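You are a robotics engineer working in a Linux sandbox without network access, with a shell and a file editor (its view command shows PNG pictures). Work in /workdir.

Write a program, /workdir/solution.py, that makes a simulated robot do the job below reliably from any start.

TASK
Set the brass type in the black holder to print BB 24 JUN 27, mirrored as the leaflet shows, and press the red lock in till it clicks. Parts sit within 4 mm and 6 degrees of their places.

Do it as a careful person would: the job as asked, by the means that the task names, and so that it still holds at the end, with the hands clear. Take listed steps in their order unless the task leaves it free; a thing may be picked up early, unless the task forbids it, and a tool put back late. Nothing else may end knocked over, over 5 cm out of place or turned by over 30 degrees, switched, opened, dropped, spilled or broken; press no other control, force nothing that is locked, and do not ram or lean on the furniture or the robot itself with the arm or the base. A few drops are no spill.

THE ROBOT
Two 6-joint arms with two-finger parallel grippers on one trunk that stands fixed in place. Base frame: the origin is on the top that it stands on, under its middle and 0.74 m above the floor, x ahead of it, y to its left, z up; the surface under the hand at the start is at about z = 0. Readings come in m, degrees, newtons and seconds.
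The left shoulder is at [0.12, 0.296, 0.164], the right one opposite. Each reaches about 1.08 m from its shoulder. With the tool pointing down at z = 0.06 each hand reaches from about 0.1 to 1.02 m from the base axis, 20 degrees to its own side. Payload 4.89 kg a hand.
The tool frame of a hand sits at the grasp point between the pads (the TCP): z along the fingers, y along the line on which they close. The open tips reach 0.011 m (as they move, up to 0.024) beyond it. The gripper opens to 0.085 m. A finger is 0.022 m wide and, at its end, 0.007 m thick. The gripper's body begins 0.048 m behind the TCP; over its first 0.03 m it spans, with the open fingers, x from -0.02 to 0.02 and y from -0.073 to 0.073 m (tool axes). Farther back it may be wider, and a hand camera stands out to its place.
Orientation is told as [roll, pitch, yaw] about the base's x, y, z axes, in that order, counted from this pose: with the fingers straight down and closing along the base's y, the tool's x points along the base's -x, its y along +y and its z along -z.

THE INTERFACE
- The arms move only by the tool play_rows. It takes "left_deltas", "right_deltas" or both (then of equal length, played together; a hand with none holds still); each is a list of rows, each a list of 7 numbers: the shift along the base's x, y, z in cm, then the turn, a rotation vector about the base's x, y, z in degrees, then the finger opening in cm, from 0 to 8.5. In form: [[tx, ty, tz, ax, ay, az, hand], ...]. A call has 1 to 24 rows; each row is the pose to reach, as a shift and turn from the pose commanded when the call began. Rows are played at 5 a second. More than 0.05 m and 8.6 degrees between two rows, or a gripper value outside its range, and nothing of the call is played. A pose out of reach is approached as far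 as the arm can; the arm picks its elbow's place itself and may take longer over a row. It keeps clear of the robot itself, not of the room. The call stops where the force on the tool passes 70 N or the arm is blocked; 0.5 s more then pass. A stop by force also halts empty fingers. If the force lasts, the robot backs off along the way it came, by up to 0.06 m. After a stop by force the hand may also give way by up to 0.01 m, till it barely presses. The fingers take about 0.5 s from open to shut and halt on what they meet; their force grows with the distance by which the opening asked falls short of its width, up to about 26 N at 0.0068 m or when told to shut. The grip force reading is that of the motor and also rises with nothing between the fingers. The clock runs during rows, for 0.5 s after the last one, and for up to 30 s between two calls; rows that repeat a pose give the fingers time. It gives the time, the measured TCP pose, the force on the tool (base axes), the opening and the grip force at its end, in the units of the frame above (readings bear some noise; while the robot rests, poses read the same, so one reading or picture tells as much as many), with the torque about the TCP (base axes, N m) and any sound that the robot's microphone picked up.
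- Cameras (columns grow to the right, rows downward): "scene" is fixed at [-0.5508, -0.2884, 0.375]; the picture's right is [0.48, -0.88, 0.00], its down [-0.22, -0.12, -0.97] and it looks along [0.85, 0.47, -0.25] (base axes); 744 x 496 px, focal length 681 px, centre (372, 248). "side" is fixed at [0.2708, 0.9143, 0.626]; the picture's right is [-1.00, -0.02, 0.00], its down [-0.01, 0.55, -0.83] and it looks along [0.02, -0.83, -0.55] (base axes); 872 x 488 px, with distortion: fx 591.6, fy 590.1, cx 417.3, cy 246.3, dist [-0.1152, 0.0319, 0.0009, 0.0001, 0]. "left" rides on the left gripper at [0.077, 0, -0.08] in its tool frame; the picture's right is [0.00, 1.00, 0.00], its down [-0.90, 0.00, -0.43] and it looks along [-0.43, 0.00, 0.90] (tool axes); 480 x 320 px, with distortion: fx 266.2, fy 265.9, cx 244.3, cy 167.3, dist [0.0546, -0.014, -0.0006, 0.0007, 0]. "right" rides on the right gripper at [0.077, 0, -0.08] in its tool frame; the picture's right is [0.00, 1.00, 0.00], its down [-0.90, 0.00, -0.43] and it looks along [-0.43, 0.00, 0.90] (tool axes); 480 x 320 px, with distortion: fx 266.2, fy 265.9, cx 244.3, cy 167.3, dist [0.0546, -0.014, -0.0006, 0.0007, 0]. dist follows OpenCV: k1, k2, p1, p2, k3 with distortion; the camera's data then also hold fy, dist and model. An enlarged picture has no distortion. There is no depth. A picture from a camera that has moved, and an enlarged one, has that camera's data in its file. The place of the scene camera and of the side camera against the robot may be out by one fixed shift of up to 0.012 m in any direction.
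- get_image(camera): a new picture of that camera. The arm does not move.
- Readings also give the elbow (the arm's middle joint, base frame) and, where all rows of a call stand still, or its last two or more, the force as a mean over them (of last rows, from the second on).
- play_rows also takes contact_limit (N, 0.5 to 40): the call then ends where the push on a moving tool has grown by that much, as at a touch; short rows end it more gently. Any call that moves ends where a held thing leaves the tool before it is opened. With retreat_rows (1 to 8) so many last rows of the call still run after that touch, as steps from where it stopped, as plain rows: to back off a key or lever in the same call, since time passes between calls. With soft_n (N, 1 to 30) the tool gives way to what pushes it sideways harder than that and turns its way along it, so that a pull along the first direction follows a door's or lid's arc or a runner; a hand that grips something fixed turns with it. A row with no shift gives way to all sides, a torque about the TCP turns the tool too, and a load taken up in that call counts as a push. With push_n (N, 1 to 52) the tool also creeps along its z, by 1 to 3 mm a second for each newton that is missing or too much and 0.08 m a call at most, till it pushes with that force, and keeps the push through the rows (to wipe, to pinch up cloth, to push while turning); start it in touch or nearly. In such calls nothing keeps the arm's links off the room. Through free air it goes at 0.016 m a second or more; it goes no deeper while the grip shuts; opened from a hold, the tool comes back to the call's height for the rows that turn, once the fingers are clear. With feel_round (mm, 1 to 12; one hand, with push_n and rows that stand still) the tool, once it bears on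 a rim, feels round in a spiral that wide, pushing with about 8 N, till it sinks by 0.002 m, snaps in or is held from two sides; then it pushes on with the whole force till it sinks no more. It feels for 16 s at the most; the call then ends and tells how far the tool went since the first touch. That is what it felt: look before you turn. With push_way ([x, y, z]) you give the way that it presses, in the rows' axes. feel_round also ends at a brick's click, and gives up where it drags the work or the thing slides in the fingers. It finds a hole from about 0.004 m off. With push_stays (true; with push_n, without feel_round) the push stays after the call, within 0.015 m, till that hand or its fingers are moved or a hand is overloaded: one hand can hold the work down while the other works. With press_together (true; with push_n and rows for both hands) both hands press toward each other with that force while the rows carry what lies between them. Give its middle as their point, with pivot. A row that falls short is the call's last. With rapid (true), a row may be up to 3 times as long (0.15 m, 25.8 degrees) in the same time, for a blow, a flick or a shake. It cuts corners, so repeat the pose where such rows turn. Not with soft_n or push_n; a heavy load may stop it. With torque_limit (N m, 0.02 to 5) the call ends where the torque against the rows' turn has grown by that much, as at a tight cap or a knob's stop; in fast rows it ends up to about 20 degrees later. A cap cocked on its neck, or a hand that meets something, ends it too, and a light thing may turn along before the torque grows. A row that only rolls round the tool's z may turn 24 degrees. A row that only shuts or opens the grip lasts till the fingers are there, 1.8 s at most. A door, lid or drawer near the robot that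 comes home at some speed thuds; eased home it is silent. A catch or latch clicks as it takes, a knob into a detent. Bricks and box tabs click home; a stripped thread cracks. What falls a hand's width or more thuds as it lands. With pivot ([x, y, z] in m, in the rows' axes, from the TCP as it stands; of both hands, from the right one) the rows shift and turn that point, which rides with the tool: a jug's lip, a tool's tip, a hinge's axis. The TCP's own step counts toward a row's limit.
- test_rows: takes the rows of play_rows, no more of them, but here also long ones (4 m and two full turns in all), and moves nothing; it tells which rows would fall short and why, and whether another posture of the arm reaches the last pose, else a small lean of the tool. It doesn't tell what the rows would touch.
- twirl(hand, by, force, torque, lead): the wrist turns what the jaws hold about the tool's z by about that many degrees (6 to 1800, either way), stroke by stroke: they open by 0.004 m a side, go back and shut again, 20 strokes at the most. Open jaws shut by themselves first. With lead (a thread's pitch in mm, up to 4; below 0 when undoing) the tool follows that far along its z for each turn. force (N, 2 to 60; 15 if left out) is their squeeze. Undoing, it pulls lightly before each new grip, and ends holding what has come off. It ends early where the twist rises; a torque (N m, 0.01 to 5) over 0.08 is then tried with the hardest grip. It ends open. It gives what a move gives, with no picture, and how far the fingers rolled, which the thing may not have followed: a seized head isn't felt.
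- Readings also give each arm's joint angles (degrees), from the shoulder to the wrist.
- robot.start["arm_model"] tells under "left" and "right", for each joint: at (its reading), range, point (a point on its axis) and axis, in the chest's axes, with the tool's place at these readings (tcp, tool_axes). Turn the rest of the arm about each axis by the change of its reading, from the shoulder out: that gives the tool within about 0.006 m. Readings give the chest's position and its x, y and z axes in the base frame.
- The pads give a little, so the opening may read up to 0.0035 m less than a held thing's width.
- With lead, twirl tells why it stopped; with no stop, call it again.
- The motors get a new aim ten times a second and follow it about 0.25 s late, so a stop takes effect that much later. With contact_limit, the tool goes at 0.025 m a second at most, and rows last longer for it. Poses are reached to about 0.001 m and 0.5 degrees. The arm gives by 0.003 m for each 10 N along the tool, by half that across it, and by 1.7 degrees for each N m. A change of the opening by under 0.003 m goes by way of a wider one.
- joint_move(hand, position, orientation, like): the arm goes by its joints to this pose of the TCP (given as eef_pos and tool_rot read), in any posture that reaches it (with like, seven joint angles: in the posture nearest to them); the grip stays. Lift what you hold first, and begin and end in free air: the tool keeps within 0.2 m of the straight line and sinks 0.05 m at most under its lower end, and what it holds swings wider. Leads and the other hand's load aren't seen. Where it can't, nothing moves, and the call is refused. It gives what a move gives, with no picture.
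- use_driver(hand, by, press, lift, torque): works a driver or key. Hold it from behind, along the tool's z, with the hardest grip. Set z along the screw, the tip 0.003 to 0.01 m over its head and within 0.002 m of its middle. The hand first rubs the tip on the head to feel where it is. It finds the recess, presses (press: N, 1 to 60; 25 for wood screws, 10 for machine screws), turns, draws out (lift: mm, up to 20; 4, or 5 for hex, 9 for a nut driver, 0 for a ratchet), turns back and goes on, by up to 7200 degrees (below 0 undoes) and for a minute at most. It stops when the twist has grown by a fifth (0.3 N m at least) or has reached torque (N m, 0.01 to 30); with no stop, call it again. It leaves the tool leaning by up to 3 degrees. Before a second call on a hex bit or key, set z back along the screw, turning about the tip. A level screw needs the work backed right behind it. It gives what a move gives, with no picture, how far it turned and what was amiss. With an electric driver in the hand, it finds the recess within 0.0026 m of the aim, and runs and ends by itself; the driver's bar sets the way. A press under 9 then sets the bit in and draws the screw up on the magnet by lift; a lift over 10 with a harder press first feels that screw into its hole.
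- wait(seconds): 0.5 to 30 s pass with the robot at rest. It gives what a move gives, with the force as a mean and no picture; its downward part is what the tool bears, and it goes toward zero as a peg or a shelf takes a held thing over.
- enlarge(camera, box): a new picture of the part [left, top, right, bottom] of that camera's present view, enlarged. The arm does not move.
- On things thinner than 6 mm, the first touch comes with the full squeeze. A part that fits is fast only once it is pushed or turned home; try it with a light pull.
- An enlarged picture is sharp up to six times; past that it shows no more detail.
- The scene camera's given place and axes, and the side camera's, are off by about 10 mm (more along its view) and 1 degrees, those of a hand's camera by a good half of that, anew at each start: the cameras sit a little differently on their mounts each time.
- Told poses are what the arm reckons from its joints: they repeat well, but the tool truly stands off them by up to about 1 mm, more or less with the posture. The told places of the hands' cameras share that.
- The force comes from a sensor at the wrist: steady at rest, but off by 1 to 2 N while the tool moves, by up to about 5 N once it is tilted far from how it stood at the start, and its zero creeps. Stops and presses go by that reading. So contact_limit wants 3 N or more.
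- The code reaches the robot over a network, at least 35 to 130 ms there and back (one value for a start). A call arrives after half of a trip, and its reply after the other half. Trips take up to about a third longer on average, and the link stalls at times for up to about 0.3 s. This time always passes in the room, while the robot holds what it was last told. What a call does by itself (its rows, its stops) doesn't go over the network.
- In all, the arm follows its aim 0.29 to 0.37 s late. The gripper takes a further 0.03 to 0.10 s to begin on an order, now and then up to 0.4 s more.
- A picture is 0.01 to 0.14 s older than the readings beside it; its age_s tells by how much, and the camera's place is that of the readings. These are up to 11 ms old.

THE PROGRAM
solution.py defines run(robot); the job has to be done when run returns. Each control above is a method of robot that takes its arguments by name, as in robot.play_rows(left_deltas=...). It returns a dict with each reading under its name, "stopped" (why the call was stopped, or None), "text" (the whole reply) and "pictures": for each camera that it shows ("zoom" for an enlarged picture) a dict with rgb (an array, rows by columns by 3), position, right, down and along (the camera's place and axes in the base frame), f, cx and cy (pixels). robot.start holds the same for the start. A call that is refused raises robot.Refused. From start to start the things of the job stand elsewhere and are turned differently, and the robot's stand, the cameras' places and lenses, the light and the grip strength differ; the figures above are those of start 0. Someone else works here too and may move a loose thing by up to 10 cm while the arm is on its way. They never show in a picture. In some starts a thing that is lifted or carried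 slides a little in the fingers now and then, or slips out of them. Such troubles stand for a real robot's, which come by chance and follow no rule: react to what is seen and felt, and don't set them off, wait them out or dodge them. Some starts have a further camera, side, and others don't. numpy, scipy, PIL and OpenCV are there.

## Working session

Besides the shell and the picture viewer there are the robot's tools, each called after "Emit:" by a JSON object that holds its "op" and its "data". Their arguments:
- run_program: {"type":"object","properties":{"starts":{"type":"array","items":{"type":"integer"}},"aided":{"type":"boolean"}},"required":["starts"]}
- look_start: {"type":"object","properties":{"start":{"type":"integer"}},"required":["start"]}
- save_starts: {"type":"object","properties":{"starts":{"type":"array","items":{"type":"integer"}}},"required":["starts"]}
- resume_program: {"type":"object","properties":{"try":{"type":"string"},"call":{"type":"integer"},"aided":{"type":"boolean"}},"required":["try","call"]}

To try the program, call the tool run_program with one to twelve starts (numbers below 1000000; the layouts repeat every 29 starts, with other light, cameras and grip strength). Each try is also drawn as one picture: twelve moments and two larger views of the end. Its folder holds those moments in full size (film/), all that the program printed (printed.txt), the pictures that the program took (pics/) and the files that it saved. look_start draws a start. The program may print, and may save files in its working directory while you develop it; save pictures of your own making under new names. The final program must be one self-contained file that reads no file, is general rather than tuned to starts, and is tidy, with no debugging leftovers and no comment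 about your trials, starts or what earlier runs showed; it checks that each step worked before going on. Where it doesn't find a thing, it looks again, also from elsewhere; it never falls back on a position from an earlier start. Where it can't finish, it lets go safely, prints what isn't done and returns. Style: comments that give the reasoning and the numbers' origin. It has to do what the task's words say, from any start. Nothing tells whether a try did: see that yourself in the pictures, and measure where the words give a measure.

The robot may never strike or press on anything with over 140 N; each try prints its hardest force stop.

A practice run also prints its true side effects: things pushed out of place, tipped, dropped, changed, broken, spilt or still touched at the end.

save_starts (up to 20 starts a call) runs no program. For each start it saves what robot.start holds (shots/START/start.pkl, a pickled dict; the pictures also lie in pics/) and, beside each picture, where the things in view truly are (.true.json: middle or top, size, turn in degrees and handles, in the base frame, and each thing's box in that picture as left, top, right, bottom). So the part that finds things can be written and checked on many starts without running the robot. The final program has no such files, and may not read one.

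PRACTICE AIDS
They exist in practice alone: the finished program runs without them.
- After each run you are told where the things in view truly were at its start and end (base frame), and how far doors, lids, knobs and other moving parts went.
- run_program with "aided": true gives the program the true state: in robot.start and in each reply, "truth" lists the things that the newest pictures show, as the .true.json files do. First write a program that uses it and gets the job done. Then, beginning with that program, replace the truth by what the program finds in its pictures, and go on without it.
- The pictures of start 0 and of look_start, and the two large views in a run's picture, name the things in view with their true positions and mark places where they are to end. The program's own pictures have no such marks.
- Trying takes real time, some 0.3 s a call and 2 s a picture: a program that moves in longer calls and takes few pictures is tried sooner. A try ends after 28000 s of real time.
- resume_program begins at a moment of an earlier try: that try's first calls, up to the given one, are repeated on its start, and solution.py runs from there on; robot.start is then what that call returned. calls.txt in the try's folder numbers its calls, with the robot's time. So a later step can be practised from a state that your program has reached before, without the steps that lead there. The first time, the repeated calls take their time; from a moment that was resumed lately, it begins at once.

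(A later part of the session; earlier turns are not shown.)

View /tmp/end3015.png

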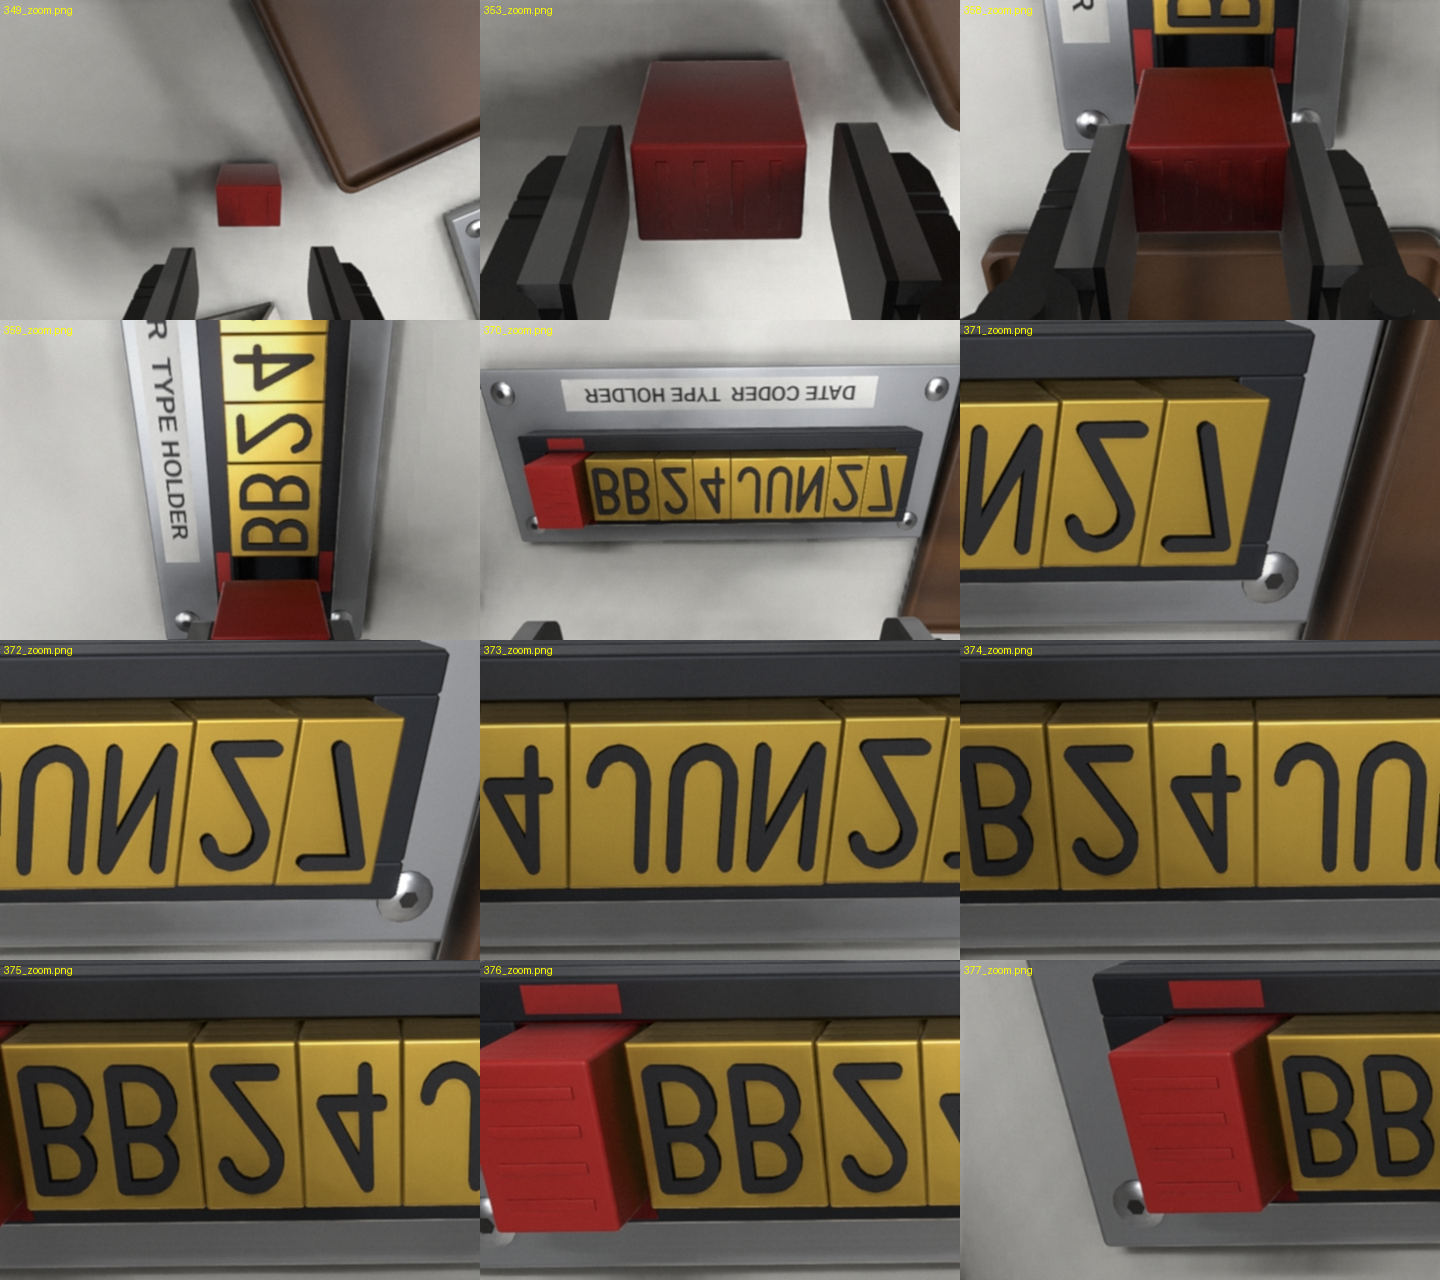

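Emit:
{"op": "run_program", "data": {"starts": [3021,3022,3023,3024,3025,3026,3027,3028,3029]}}

```text
start 3021: the program ran to its end; ended at 379 s after 316 calls; force stops 0; side effects: none; picture: runs/054_start3021/film.png
truly, at the start (base frame, m): figure seven type slug middle [0.149, -0.048, 0.013], turned -86.0 degrees; figure two type slug middle [0.209, 0.01, 0.013], turned -175.0 degrees; june type slug middle [0.165, -0.182, 0.013], turned 135.0 degrees; figure four type slug middle [0.437, 0.077, 0.013], turned 153.0 degrees; figure two type slug middle [0.434, -0.029, 0.013], turned 80.0 degrees; best before type slug middle [0.445, -0.175, 0.013], turned 133.0 degrees; type lock middle [0.14, 0.072, 0.017], turned 63.0 degrees; leaflet middle [0.602, 0.068, 0.133], turned -97.0 degrees; january type slug middle [0.36, -0.265, 0.018], turned -87.0 degrees; word tray middle [0.325, -0.22, 0.006], turned -90.0 degrees; july type slug middle [0.29, -0.175, 0.018], turned -88.0 degrees; figure three type slug middle [0.36, 0.32, 0.018], turned -92.0 degrees
truly, at the end (base frame, m): figure seven type slug middle [0.325, 0.123, 0.029], turned -90.0 degrees; figure two type slug middle [0.325, 0.106, 0.029], turned -90.0 degrees; june type slug middle [0.325, 0.076, 0.029], turned -90.0 degrees; figure four type slug middle [0.325, 0.046, 0.029], turned -90.0 degrees; figure two type slug middle [0.325, 0.029, 0.029], turned -90.0 degrees; best before type slug middle [0.325, 0.006, 0.029], turned -90.0 degrees; type lock middle [0.325, -0.021, 0.033], turned -90.0 degrees; figure five type slug middle [0.29, 0.385, 0.018], turned -88.0 degrees; figure three type slug middle [0.36, 0.32, 0.018], turned -92.0 degrees; figure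 tray middle [0.325, 0.32, 0.006], turned -90.0 degrees
Trying again: 4 slipped out of the fingers.
The holder prints BB 24 JUN 27 and the lock has clicked.

start 3022: the program ran to its end; ended at 283 s after 256 calls; force stops 0; side effects: none; picture: runs/054_start3022/film.png
truly, at the start (base frame, m): figure seven type slug middle [0.539, 0.083, 0.013], turned -114.0 degrees; figure two type slug middle [0.369, 0.097, 0.018], turned -86.0 degrees; june type slug middle [0.083, -0.142, 0.013], turned -26.0 degrees; figure four type slug middle [0.209, -0.136, 0.013], turned -154.0 degrees; figure two type slug middle [0.191, 0.085, 0.013], turned 142.0 degrees; best before type slug middle [0.186, 0.032, 0.013], turned -177.0 degrees; type lock middle [0.258, -0.128, 0.017], turned -110.0 degrees; leaflet middle [0.594, -0.221, 0.133], turned -82.0 degrees; january type slug middle [0.36, -0.415, 0.018], turned -87.0 degrees; july type slug middle [0.29, -0.325, 0.018], turned -88.0 degrees; word tray middle [0.325, -0.37, 0.006], turned -90.0 degrees; figure three type slug middle [0.36, 0.17, 0.018], turned -92.0 degrees; figure tray middle [0.325, 0.17, 0.006], turned -90.0 degrees; figure five type slug middle [0.29, 0.235, 0.018], turned -88.0 degrees
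truly, at the end (base frame, m): figure seven type slug middle [0.325, -0.027, 0.029], turned -90.0 degrees; figure two type slug middle [0.325, -0.044, 0.029], turned -90.0 degrees; june type slug middle [0.325, -0.074, 0.029], turned -90.0 degrees; figure four type slug middle [0.325, -0.104, 0.029], turned -90.0 degrees; figure two type slug middle [0.325, -0.121, 0.029], turned -90.0 degrees; best before type slug middle [0.325, -0.144, 0.029], turned -90.0 degrees; type lock middle [0.325, -0.171, 0.033], turned 90.0 degrees; january type slug middle [0.36, -0.415, 0.018], turned -87.0 degrees; word tray middle [0.325, -0.37, 0.006], turned -90.0 degrees; july type slug middle [0.29, -0.325, 0.018], turned -88.0 degrees
The holder prints BB 24 JUN 27 and the lock has clicked.

start 3023: the program ran to its end; ended at 530 s after 527 calls; force stops 0; side effects: none; picture: runs/054_start3023/film.png
truly, at the start (base frame, m): figure seven type slug middle [0.22, -0.093, 0.013], turned -74.0 degrees; figure two type slug middle [0.485, 0.383, 0.013], turned -132.0 degrees; june type slug middle [0.107, -0.069, 0.013], turned -72.0 degrees; figure four type slug middle [0.157, -0.026, 0.013], turned -9.0 degrees; figure two type slug middle [0.422, -0.054, 0.013], turned -117.0 degrees; best before type slug middle [0.245, -0.357, 0.013], turned 151.0 degrees; type lock middle [0.422, 0.047, 0.017], turned -132.0 degrees; leaflet middle [0.596, 0.103, 0.133], turned -78.0 degrees; figure three type slug middle [0.36, 0.27, 0.018], turned -92.0 degrees; january type slug middle [0.386, -0.329, 0.018], turned -67.0 degrees; figure tray middle [0.325, 0.27, 0.006], turned -90.0 degrees; word tray middle [0.338, -0.299, 0.006], turned -70.0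 degrees; figure five type slug middle [0.29, 0.335, 0.018], turned -88.0 degrees; july type slug middle [0.289, -0.269, 0.018], turned -68.0 degrees
truly, at the end (base frame, m): figure seven type slug middle [0.325, 0.073, 0.029], turned -90.0 degrees; figure two type slug middle [0.325, -0.02, 0.029], turned -90.0 degrees; june type slug middle [0.325, 0.026, 0.029], turned -90.0 degrees; figure four type slug middle [0.325, -0.004, 0.029], turned -90.0 degrees; figure two type slug middle [0.325, 0.056, 0.029], turned -90.0 degrees; best before type slug middle [0.325, -0.044, 0.029], turned -90.0 degrees; type lock middle [0.325, -0.071, 0.033], turned 90.0 degrees; january type slug middle [0.386, -0.329, 0.018], turned -67.0 degrees; figure five type slug middle [0.29, 0.335, 0.018], turned -88.0 degrees; word tray middle [0.338, -0.299, 0.006], turned -70.0 degrees; figure three type slug middle [0.36, 0.27, 0.018], turned -92.0 degrees
Trying again: 4 slipped out of the fingers.
Trying again: 4 slipped out of the fingers.
Trying again: 4 slipped out of the fingers.
Trying again: lock slipped out of the fingers.
Trying again: lock slipped out of the fingers.
The holder prints BB 24 JUN 27 and the lock has clicked.

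start 3024: the program ran to its end; ended at 359 s after 446 calls; force stops 0; side effects: none; picture: runs/054_start3024/film.png
truly, at the start (base frame, m): figure seven type slug middle [0.461, 0.352, 0.013], turned -26.0 degrees; figure two type slug middle [0.211, 0.035, 0.013], turned -126.0 degrees; june type slug middle [0.42, 0.085, 0.013], turned -156.0 degrees; figure four type slug middle [0.404, 0.153, 0.013], turned -105.0 degrees; figure two type slug middle [0.137, 0.241, 0.013], turned 128.0 degrees; best before type slug middle [0.17, -0.326, 0.013], turned 73.0 degrees; type lock middle [0.138, -0.122, 0.017], turned -11.0 degrees; leaflet middle [0.607, 0.168, 0.133], turned -96.0 degrees; january type slug middle [0.36, -0.215, 0.018], turned -87.0 degrees; figure three type slug middle [0.36, 0.37, 0.018], turned -92.0 degrees; figure five type slug middle [0.29, 0.435, 0.018], turned -88.0 degrees; word tray middle [0.325, -0.17, 0.006], turned -90.0 degrees; july type slug middle [0.29, -0.125, 0.018], turned -88.0 degrees; figure tray middle [0.325, 0.37, 0.006], turned -90.0 degrees
truly, at the end (base frame, m): figure seven type slug middle [0.325, 0.172, 0.029], turned -90.0 degrees; figure two type slug middle [0.325, 0.156, 0.029], turned -90.0 degrees; june type slug middle [0.325, 0.126, 0.029], turned -90.0 degrees; figure four type slug middle [0.325, 0.096, 0.029], turned -90.0 degrees; figure two type slug middle [0.325, 0.079, 0.029], turned -90.0 degrees; best before type slug middle [0.325, 0.056, 0.029], turned -90.0 degrees; type lock middle [0.325, 0.029, 0.033], turned -90.0 degrees; figure five type slug middle [0.29, 0.435, 0.018], turned -88.0 degrees; figure three type slug middle [0.36, 0.37, 0.018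], turned -92.0 degrees; figure tray middle [0.325, 0.37, 0.006], turned -90.0 degrees
Trying again: 7 is no longer where it was seen.
The holder prints BB 24 JUN 27 and the lock has clicked.

start 3025: the program ran to its end; ended at 415 s after 368 calls; force stops 0; side effects: none; picture: runs/054_start3025/film.png
truly, at the start (base frame, m): figure seven type slug middle [0.43, 0.213, 0.013], turned 103.0 degrees; figure two type slug middle [0.269, 0.368, 0.018], turned -131.0 degrees; june type slug middle [0.039, -0.136, 0.013], turned 45.0 degrees; figure four type slug middle [0.064, 0.108, 0.013], turned -171.0 degrees; figure two type slug middle [0.164, 0.083, 0.013], turned 108.0 degrees; best before type slug middle [0.433, -0.121, 0.013], turned -40.0 degrees; type lock middle [0.132, -0.064, 0.017], turned 107.0 degrees; leaflet middle [0.595, 0.017, 0.133], turned -89.0 degrees; january type slug middle [0.31, -0.315, 0.018], turned -87.0 degrees; figure three type slug middle [0.267, 0.316, 0.018], turned -92.0 degrees
truly, at the end (base frame, m): figure seven type slug middle [0.275, 0.073, 0.029], turned -90.0 degrees; figure two type slug middle [0.275, -0.021, 0.029], turned -90.0 degrees; june type slug middle [0.275, 0.026, 0.029], turned -90.0 degrees; figure four type slug middle [0.275, -0.004, 0.029], turned -90.0 degrees; figure two type slug middle [0.275, 0.056, 0.029], turned -90.0 degrees; best before type slug middle [0.275, -0.044, 0.029], turned -90.0 degrees; type lock middle [0.275, -0.071, 0.033], turned -89.0 degrees; january type slug middle [0.31, -0.315, 0.018], turned -87.0 degrees; figure five type slug middle [0.197, 0.381, 0.018], turned -88.0 degrees; figure three type slug middle [0.267, 0.316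, 0.018], turned -92.0 degrees
Trying again: 2 is no longer where it was seen.
Trying again: 4 slipped out of the fingers.
The holder prints BB 24 JUN 27 and the lock has clicked.

start 3026: the program ran to its end; ended at 322 s after 316 calls; force stops 0; side effects: none; picture: runs/054_start3026/film.png
truly, at the start (base frame, m): figure seven type slug middle [0.219, -0.09, 0.013], turned 159.0 degrees; figure two type slug middle [0.197, 0.108, 0.013], turned 98.0 degrees; june type slug middle [0.449, -0.325, 0.013], turned 43.0 degrees; figure four type slug middle [0.296, 0.149, 0.018], turned -34.0 degrees; figure two type slug middle [0.313, 0.35, 0.013], turned 90.0 degrees; best before type slug middle [0.21, -0.267, 0.013], turned 46.0 degrees; type lock middle [0.142, -0.179, 0.017], turned 20.0 degrees; leaflet middle [0.623, -0.165, 0.133], turned -98.0 degrees; figure three type slug middle [0.388, 0.16, 0.018], turned -96.0 degrees; figure tray middle [0.354, 0.163, 0.006], turned -94.0 degrees; january type slug middle [0.36, -0.415, 0.018], turned -87.0 degrees; figure five type slug middle [0.323, 0.23, 0.018], turned -92.0 degrees; word tray middle [0.325, -0.37, 0.006], turned -90.0 degrees
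truly, at the end (base frame, m): figure seven type slug middle [0.325, -0.027, 0.029], turned -90.0 degrees; figure two type slug middle [0.325, -0.044, 0.029], turned -90.0 degrees; june type slug middle [0.325, -0.074, 0.029], turned -90.0 degrees; figure four type slug middle [0.325, -0.104, 0.029], turned -90.0 degrees; figure two type slug middle [0.325, -0.12, 0.029], turned -90.0 degrees; best before type slug middle [0.325, -0.144, 0.029], turned -90.0 degrees; type lock middle [0.325, -0.171, 0.033], turned -90.0 degrees; january type slug middle [0.36, -0.415, 0.018], turned -87.0 degrees; word tray middle [0.325, -0.37, 0.006], turned -90.0 degrees; july type slug middle [0.29, -0.325, 0.018], turned -88.0 degrees
The holder prints BB 24 JUN 27 and the lock has clicked.

start 3027: the program ran to its end; ended at 285 s after 261 calls; force stops 0; side effects: none; picture: runs/054_start3027/film.png
truly, at the start (base frame, m): figure seven type slug middle [0.241, 0.09, 0.013], turned -92.0 degrees; figure two type slug middle [0.223, 0.221, 0.013], turned 102.0 degrees; june type slug middle [0.18, -0.17, 0.013], turned 175.0 degrees; figure four type slug middle [0.452, 0.238, 0.013], turned 45.0 degrees; figure two type slug middle [0.138, 0.178, 0.013], turned 7.0 degrees; best before type slug middle [0.384, -0.003, 0.013], turned -78.0 degrees; type lock middle [0.095, 0.071, 0.017], turned -173.0 degrees; leaflet middle [0.603, 0.174, 0.133], turned -94.0 degrees; january type slug middle [0.36, -0.215, 0.018], turned -87.0 degrees; word tray middle [0.325, -0.17, 0.006], turned -90.0 degrees; july type slug middle [0.29, -0.125, 0.018], turned -88.0 degrees; figure three type slug middle [0.36, 0.37, 0.018], turned -92.0 degrees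; figure tray middle [0.325, 0.37, 0.006], turned -90.0 degrees; figure five type slug middle [0.29, 0.435, 0.018], turned -88.0 degrees
truly, at the end (base frame, m): figure seven type slug middle [0.325, 0.173, 0.029], turned -90.0 degrees; figure two type slug middle [0.325, 0.156, 0.029], turned -90.0 degrees; june type slug middle [0.325, 0.126, 0.029], turned -90.0 degrees; figure four type slug middle [0.325, 0.096, 0.029], turned -90.0 degrees; figure two type slug middle [0.325, 0.079, 0.029], turned -90.0 degrees; best before type slug middle [0.325, 0.056, 0.029], turned -90.0 degrees; type lock middle [0.325, 0.029, 0.033], turned -90.0 degrees; figure five type slug middle [0.29, 0.435, 0.018], turned -88.0 degrees; figure three type slug middle [0.36, 0.37, 0.018], turned -92.0 degrees; figure tray middle [0.325, 0.37, 0.006], turned -90.0 degrees
The holder prints BB 24 JUN 27 and the lock has clicked.

start 3028: the program ran to its end; ended at 331 s after 318 calls; force stops 0; side effects: none; picture: runs/054_start3028/film.png
truly, at the start (base frame, m): figure seven type slug middle [0.17, -0.11, 0.013], turned 129.0 degrees; figure two type slug middle [0.242, 0.243, 0.018], turned 45.0 degrees; june type slug middle [0.083, -0.217, 0.013], turned 151.0 degrees; figure four type slug middle [0.3, 0.151, 0.018], turned -79.0 degrees; figure two type slug middle [0.449, 0.118, 0.013], turned -176.0 degrees; best before type slug middle [0.453, -0.107, 0.013], turned -23.0 degrees; type lock middle [0.451, -0.015, 0.017], turned -62.0 degrees; leaflet middle [0.613, 0.058, 0.133], turned -98.0 degrees; january type slug middle [0.36, -0.315, 0.018], turned -87.0 degrees; word tray middle [0.325, -0.27, 0.006], turned -90.0 degrees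; figure three type slug middle [0.319, 0.244, 0.018], turned -113.0 degrees; july type slug middle [0.29, -0.225, 0.018], turned -88.0 degrees; figure tray middle [0.286, 0.257, 0.006], turned -111.0 degrees
truly, at the end (base frame, m): figure seven type slug middle [0.325, 0.073, 0.029], turned -90.0 degrees; figure two type slug middle [0.325, -0.021, 0.029], turned -90.0 degrees; june type slug middle [0.325, 0.026, 0.029], turned -90.0 degrees; figure four type slug middle [0.325, -0.004, 0.029], turned -90.0 degrees; figure two type slug middle [0.325, 0.056, 0.029], turned -90.0 degrees; best before type slug middle [0.325, -0.044, 0.029], turned -90.0 degrees; type lock middle [0.325, -0.071, 0.033], turned 90.0 degrees; january type slug middle [0.36, -0.315, 0.018], turned -87.0 degrees; figure five type slug middle [0.276, 0.33, 0.018], turned -109.0 degrees
The holder prints BB 24 JUN 27 and the lock has clicked.

start 3029: the program ran to its end; ended at 299 s after 276 calls; force stops 0; side effects: none; picture: runs/054_start3029/film.png
truly, at the start (base frame, m): figure seven type slug middle [0.131, 0.119, 0.013], turned -14.0 degrees; figure two type slug middle [0.434, 0.071, 0.013], turned -160.0 degrees; june type slug middle [0.44, -0.049, 0.013], turned -81.0 degrees; figure four type slug middle [0.131, 0.034, 0.013], turned -152.0 degrees; figure two type slug middle [0.383, -0.067, 0.013], turned 8.0 degrees; best before type slug middle [0.198, -0.068, 0.013], turned -141.0 degrees; type lock middle [0.435, 0.001, 0.017], turned 88.0 degrees; leaflet middle [0.584, -0.075, 0.133], turned -93.0 degrees; figure three type slug middle [0.36, 0.27, 0.018], turned -92.0 degrees; figure tray middle [0.325, 0.27, 0.006],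 turned -90.0 degrees; figure five type slug middle [0.29, 0.335, 0.018], turned -88.0 degrees; january type slug middle [0.36, -0.315, 0.018], turned -87.0 degrees; word tray middle [0.325, -0.27, 0.006], turned -90.0 degrees; july type slug middle [0.29, -0.225, 0.018], turned -88.0 degrees
truly, at the end (base frame, m): figure seven type slug middle [0.325, 0.073, 0.029], turned -90.0 degrees; figure two type slug middle [0.325, 0.056, 0.029], turned -90.0 degrees; june type slug middle [0.325, 0.026, 0.029], turned -90.0 degrees; figure four type slug middle [0.325, -0.004, 0.029], turned -90.0 degrees; figure two type slug middle [0.325, -0.02, 0.029], turned -90.0 degrees; best before type slug middle [0.325, -0.044, 0.029], turned -90.0 degrees; type lock middle [0.325, -0.071, 0.033], turned -90.0 degrees; figure five type slug middle [0.29, 0.335, 0.018], turned -88.0 degrees; january type slug middle [0.36, -0.315, 0.018], turned -87.0 degrees; figure three type slug middle [0.36, 0.27, 0.018], turned -92.0 degrees
Trying again: 4 is no longer where it was seen.
The holder prints BB 24 JUN 27 and the lock has clicked.
```

```bash
cd /workdir && for d in runs/05[234]_start30*; do cmp -s $d/solution.py solution.py || echo "DIFFERENT $d"; done; ls -d runs/05[234]_start30* | wc -l
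echo "--- all messages"; cat runs/05[234]_start30*/printed.txt | sed -E 's/Trying again: (7|2|4|BB|JUN|lock) /Trying again: X /' | sort | uniq -c
echo "--- slips"; grep -c "slipped" runs/05[234]_start30*/printed.txt | grep -v ":0"
echo "--- moved"; grep -c "no longer" runs/05[234]_start30*/printed.txt | grep -v ":0"
echo "--- 3013"; grep -n -i -E "stop|touch|contact" runs/053_start3013/calls.txt | head; grep -n -B22 -A6 "did not come down beside" solution.py
```

```text
29
--- all messages
     29 The holder prints BB 24 JUN 27 and the lock has clicked.
     11 Trying again: X is no longer where it was seen.
     14 Trying again: X slipped out of the fingers.
      1 Trying again: the fingers did not come down beside 4.
--- slips
runs/052_start3007/printed.txt:1
runs/052_start3009/printed.txt:2
runs/052_start3010/printed.txt:1
runs/053_start3012/printed.txt:1
runs/053_start3014/printed.txt:1
runs/053_start3020/printed.txt:1
runs/054_start3021/printed.txt:1
runs/054_start3023/printed.txt:5
runs/054_start3025/printed.txt:1
--- moved
runs/052_start3007/printed.txt:1
runs/052_start3008/printed.txt:1
runs/052_start3009/printed.txt:1
runs/053_start3014/printed.txt:2
runs/053_start3016/printed.txt:1
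runs/053_start3018/printed.txt:1
runs/053_start3019/printed.txt:1
runs/054_start3024/printed.txt:1
runs/054_start3025/printed.txt:1
runs/054_start3029/printed.txt:1
--- 3013
1591-        """Look at a loose part again, and forget it if it is gone. Someone may move it."""
1592-        pose = self.see(part.kind, part.pose)
1593-        if pose is not None:
1594-            part.pose = pose
1595-        elif not any(between(part.pose, other)[0] < 4 * MM for other in self.missed):
1596-            # If the search finds it at this very place, the view was at fault.
1597-            self.missed.append(part.pose)
1598-            self.bench.loose.remove(part)
1599-            raise Trouble(f"{part.kind} is no longer where it was seen")
1600-
1601-    def pick(self, part, grip):
1602-        """From above the part, take it and lift it."""
1603-        arm = self.arm
1604-        self.confirm(part)
1605-        self.look_out(part.pose[:3, 3])
1606-        arm.move(above(part.pose @ grip.tool))
1607-        arm.feel(part.pose @ grip.tool, 4 * MM)
1608-        self.confirm(part)
1609-        tool = part.pose @ grip.tool
1610-        shift, turn = between(tool, arm.pose)
1611-        self.bench.loose.remove(part)   # if the grip fails, the part has to be found anew
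1612-        if shift > 5 * MM or turn > 8 * DEG:
1613:            raise Trouble(f"the fingers did not come down beside {part.kind}")
1614-        if shift > MM:
1615-            arm.feel(tool, MM)
1616-        arm.set_grip(0.0)
1617-        if not grip.narrowest < arm.opening < grip.width + PAD_GIVE:
1618-            raise Trouble(f"the fingers closed on {arm.opening / MM:.0f} mm, not on {part.kind}")
1619-        self.failed.pop()
```

View /workdir/runs/054_start3023/film.png

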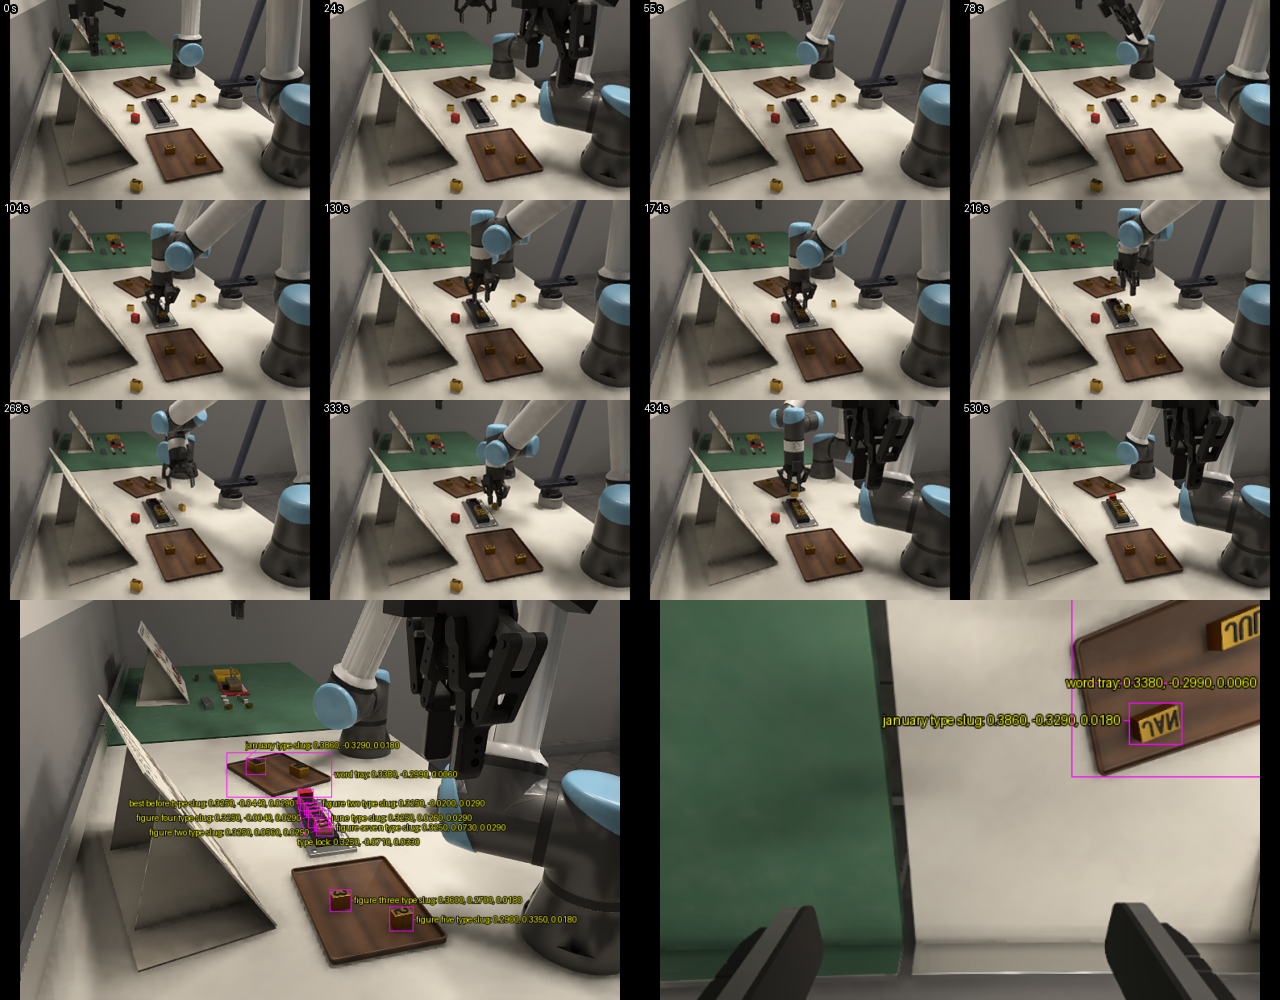

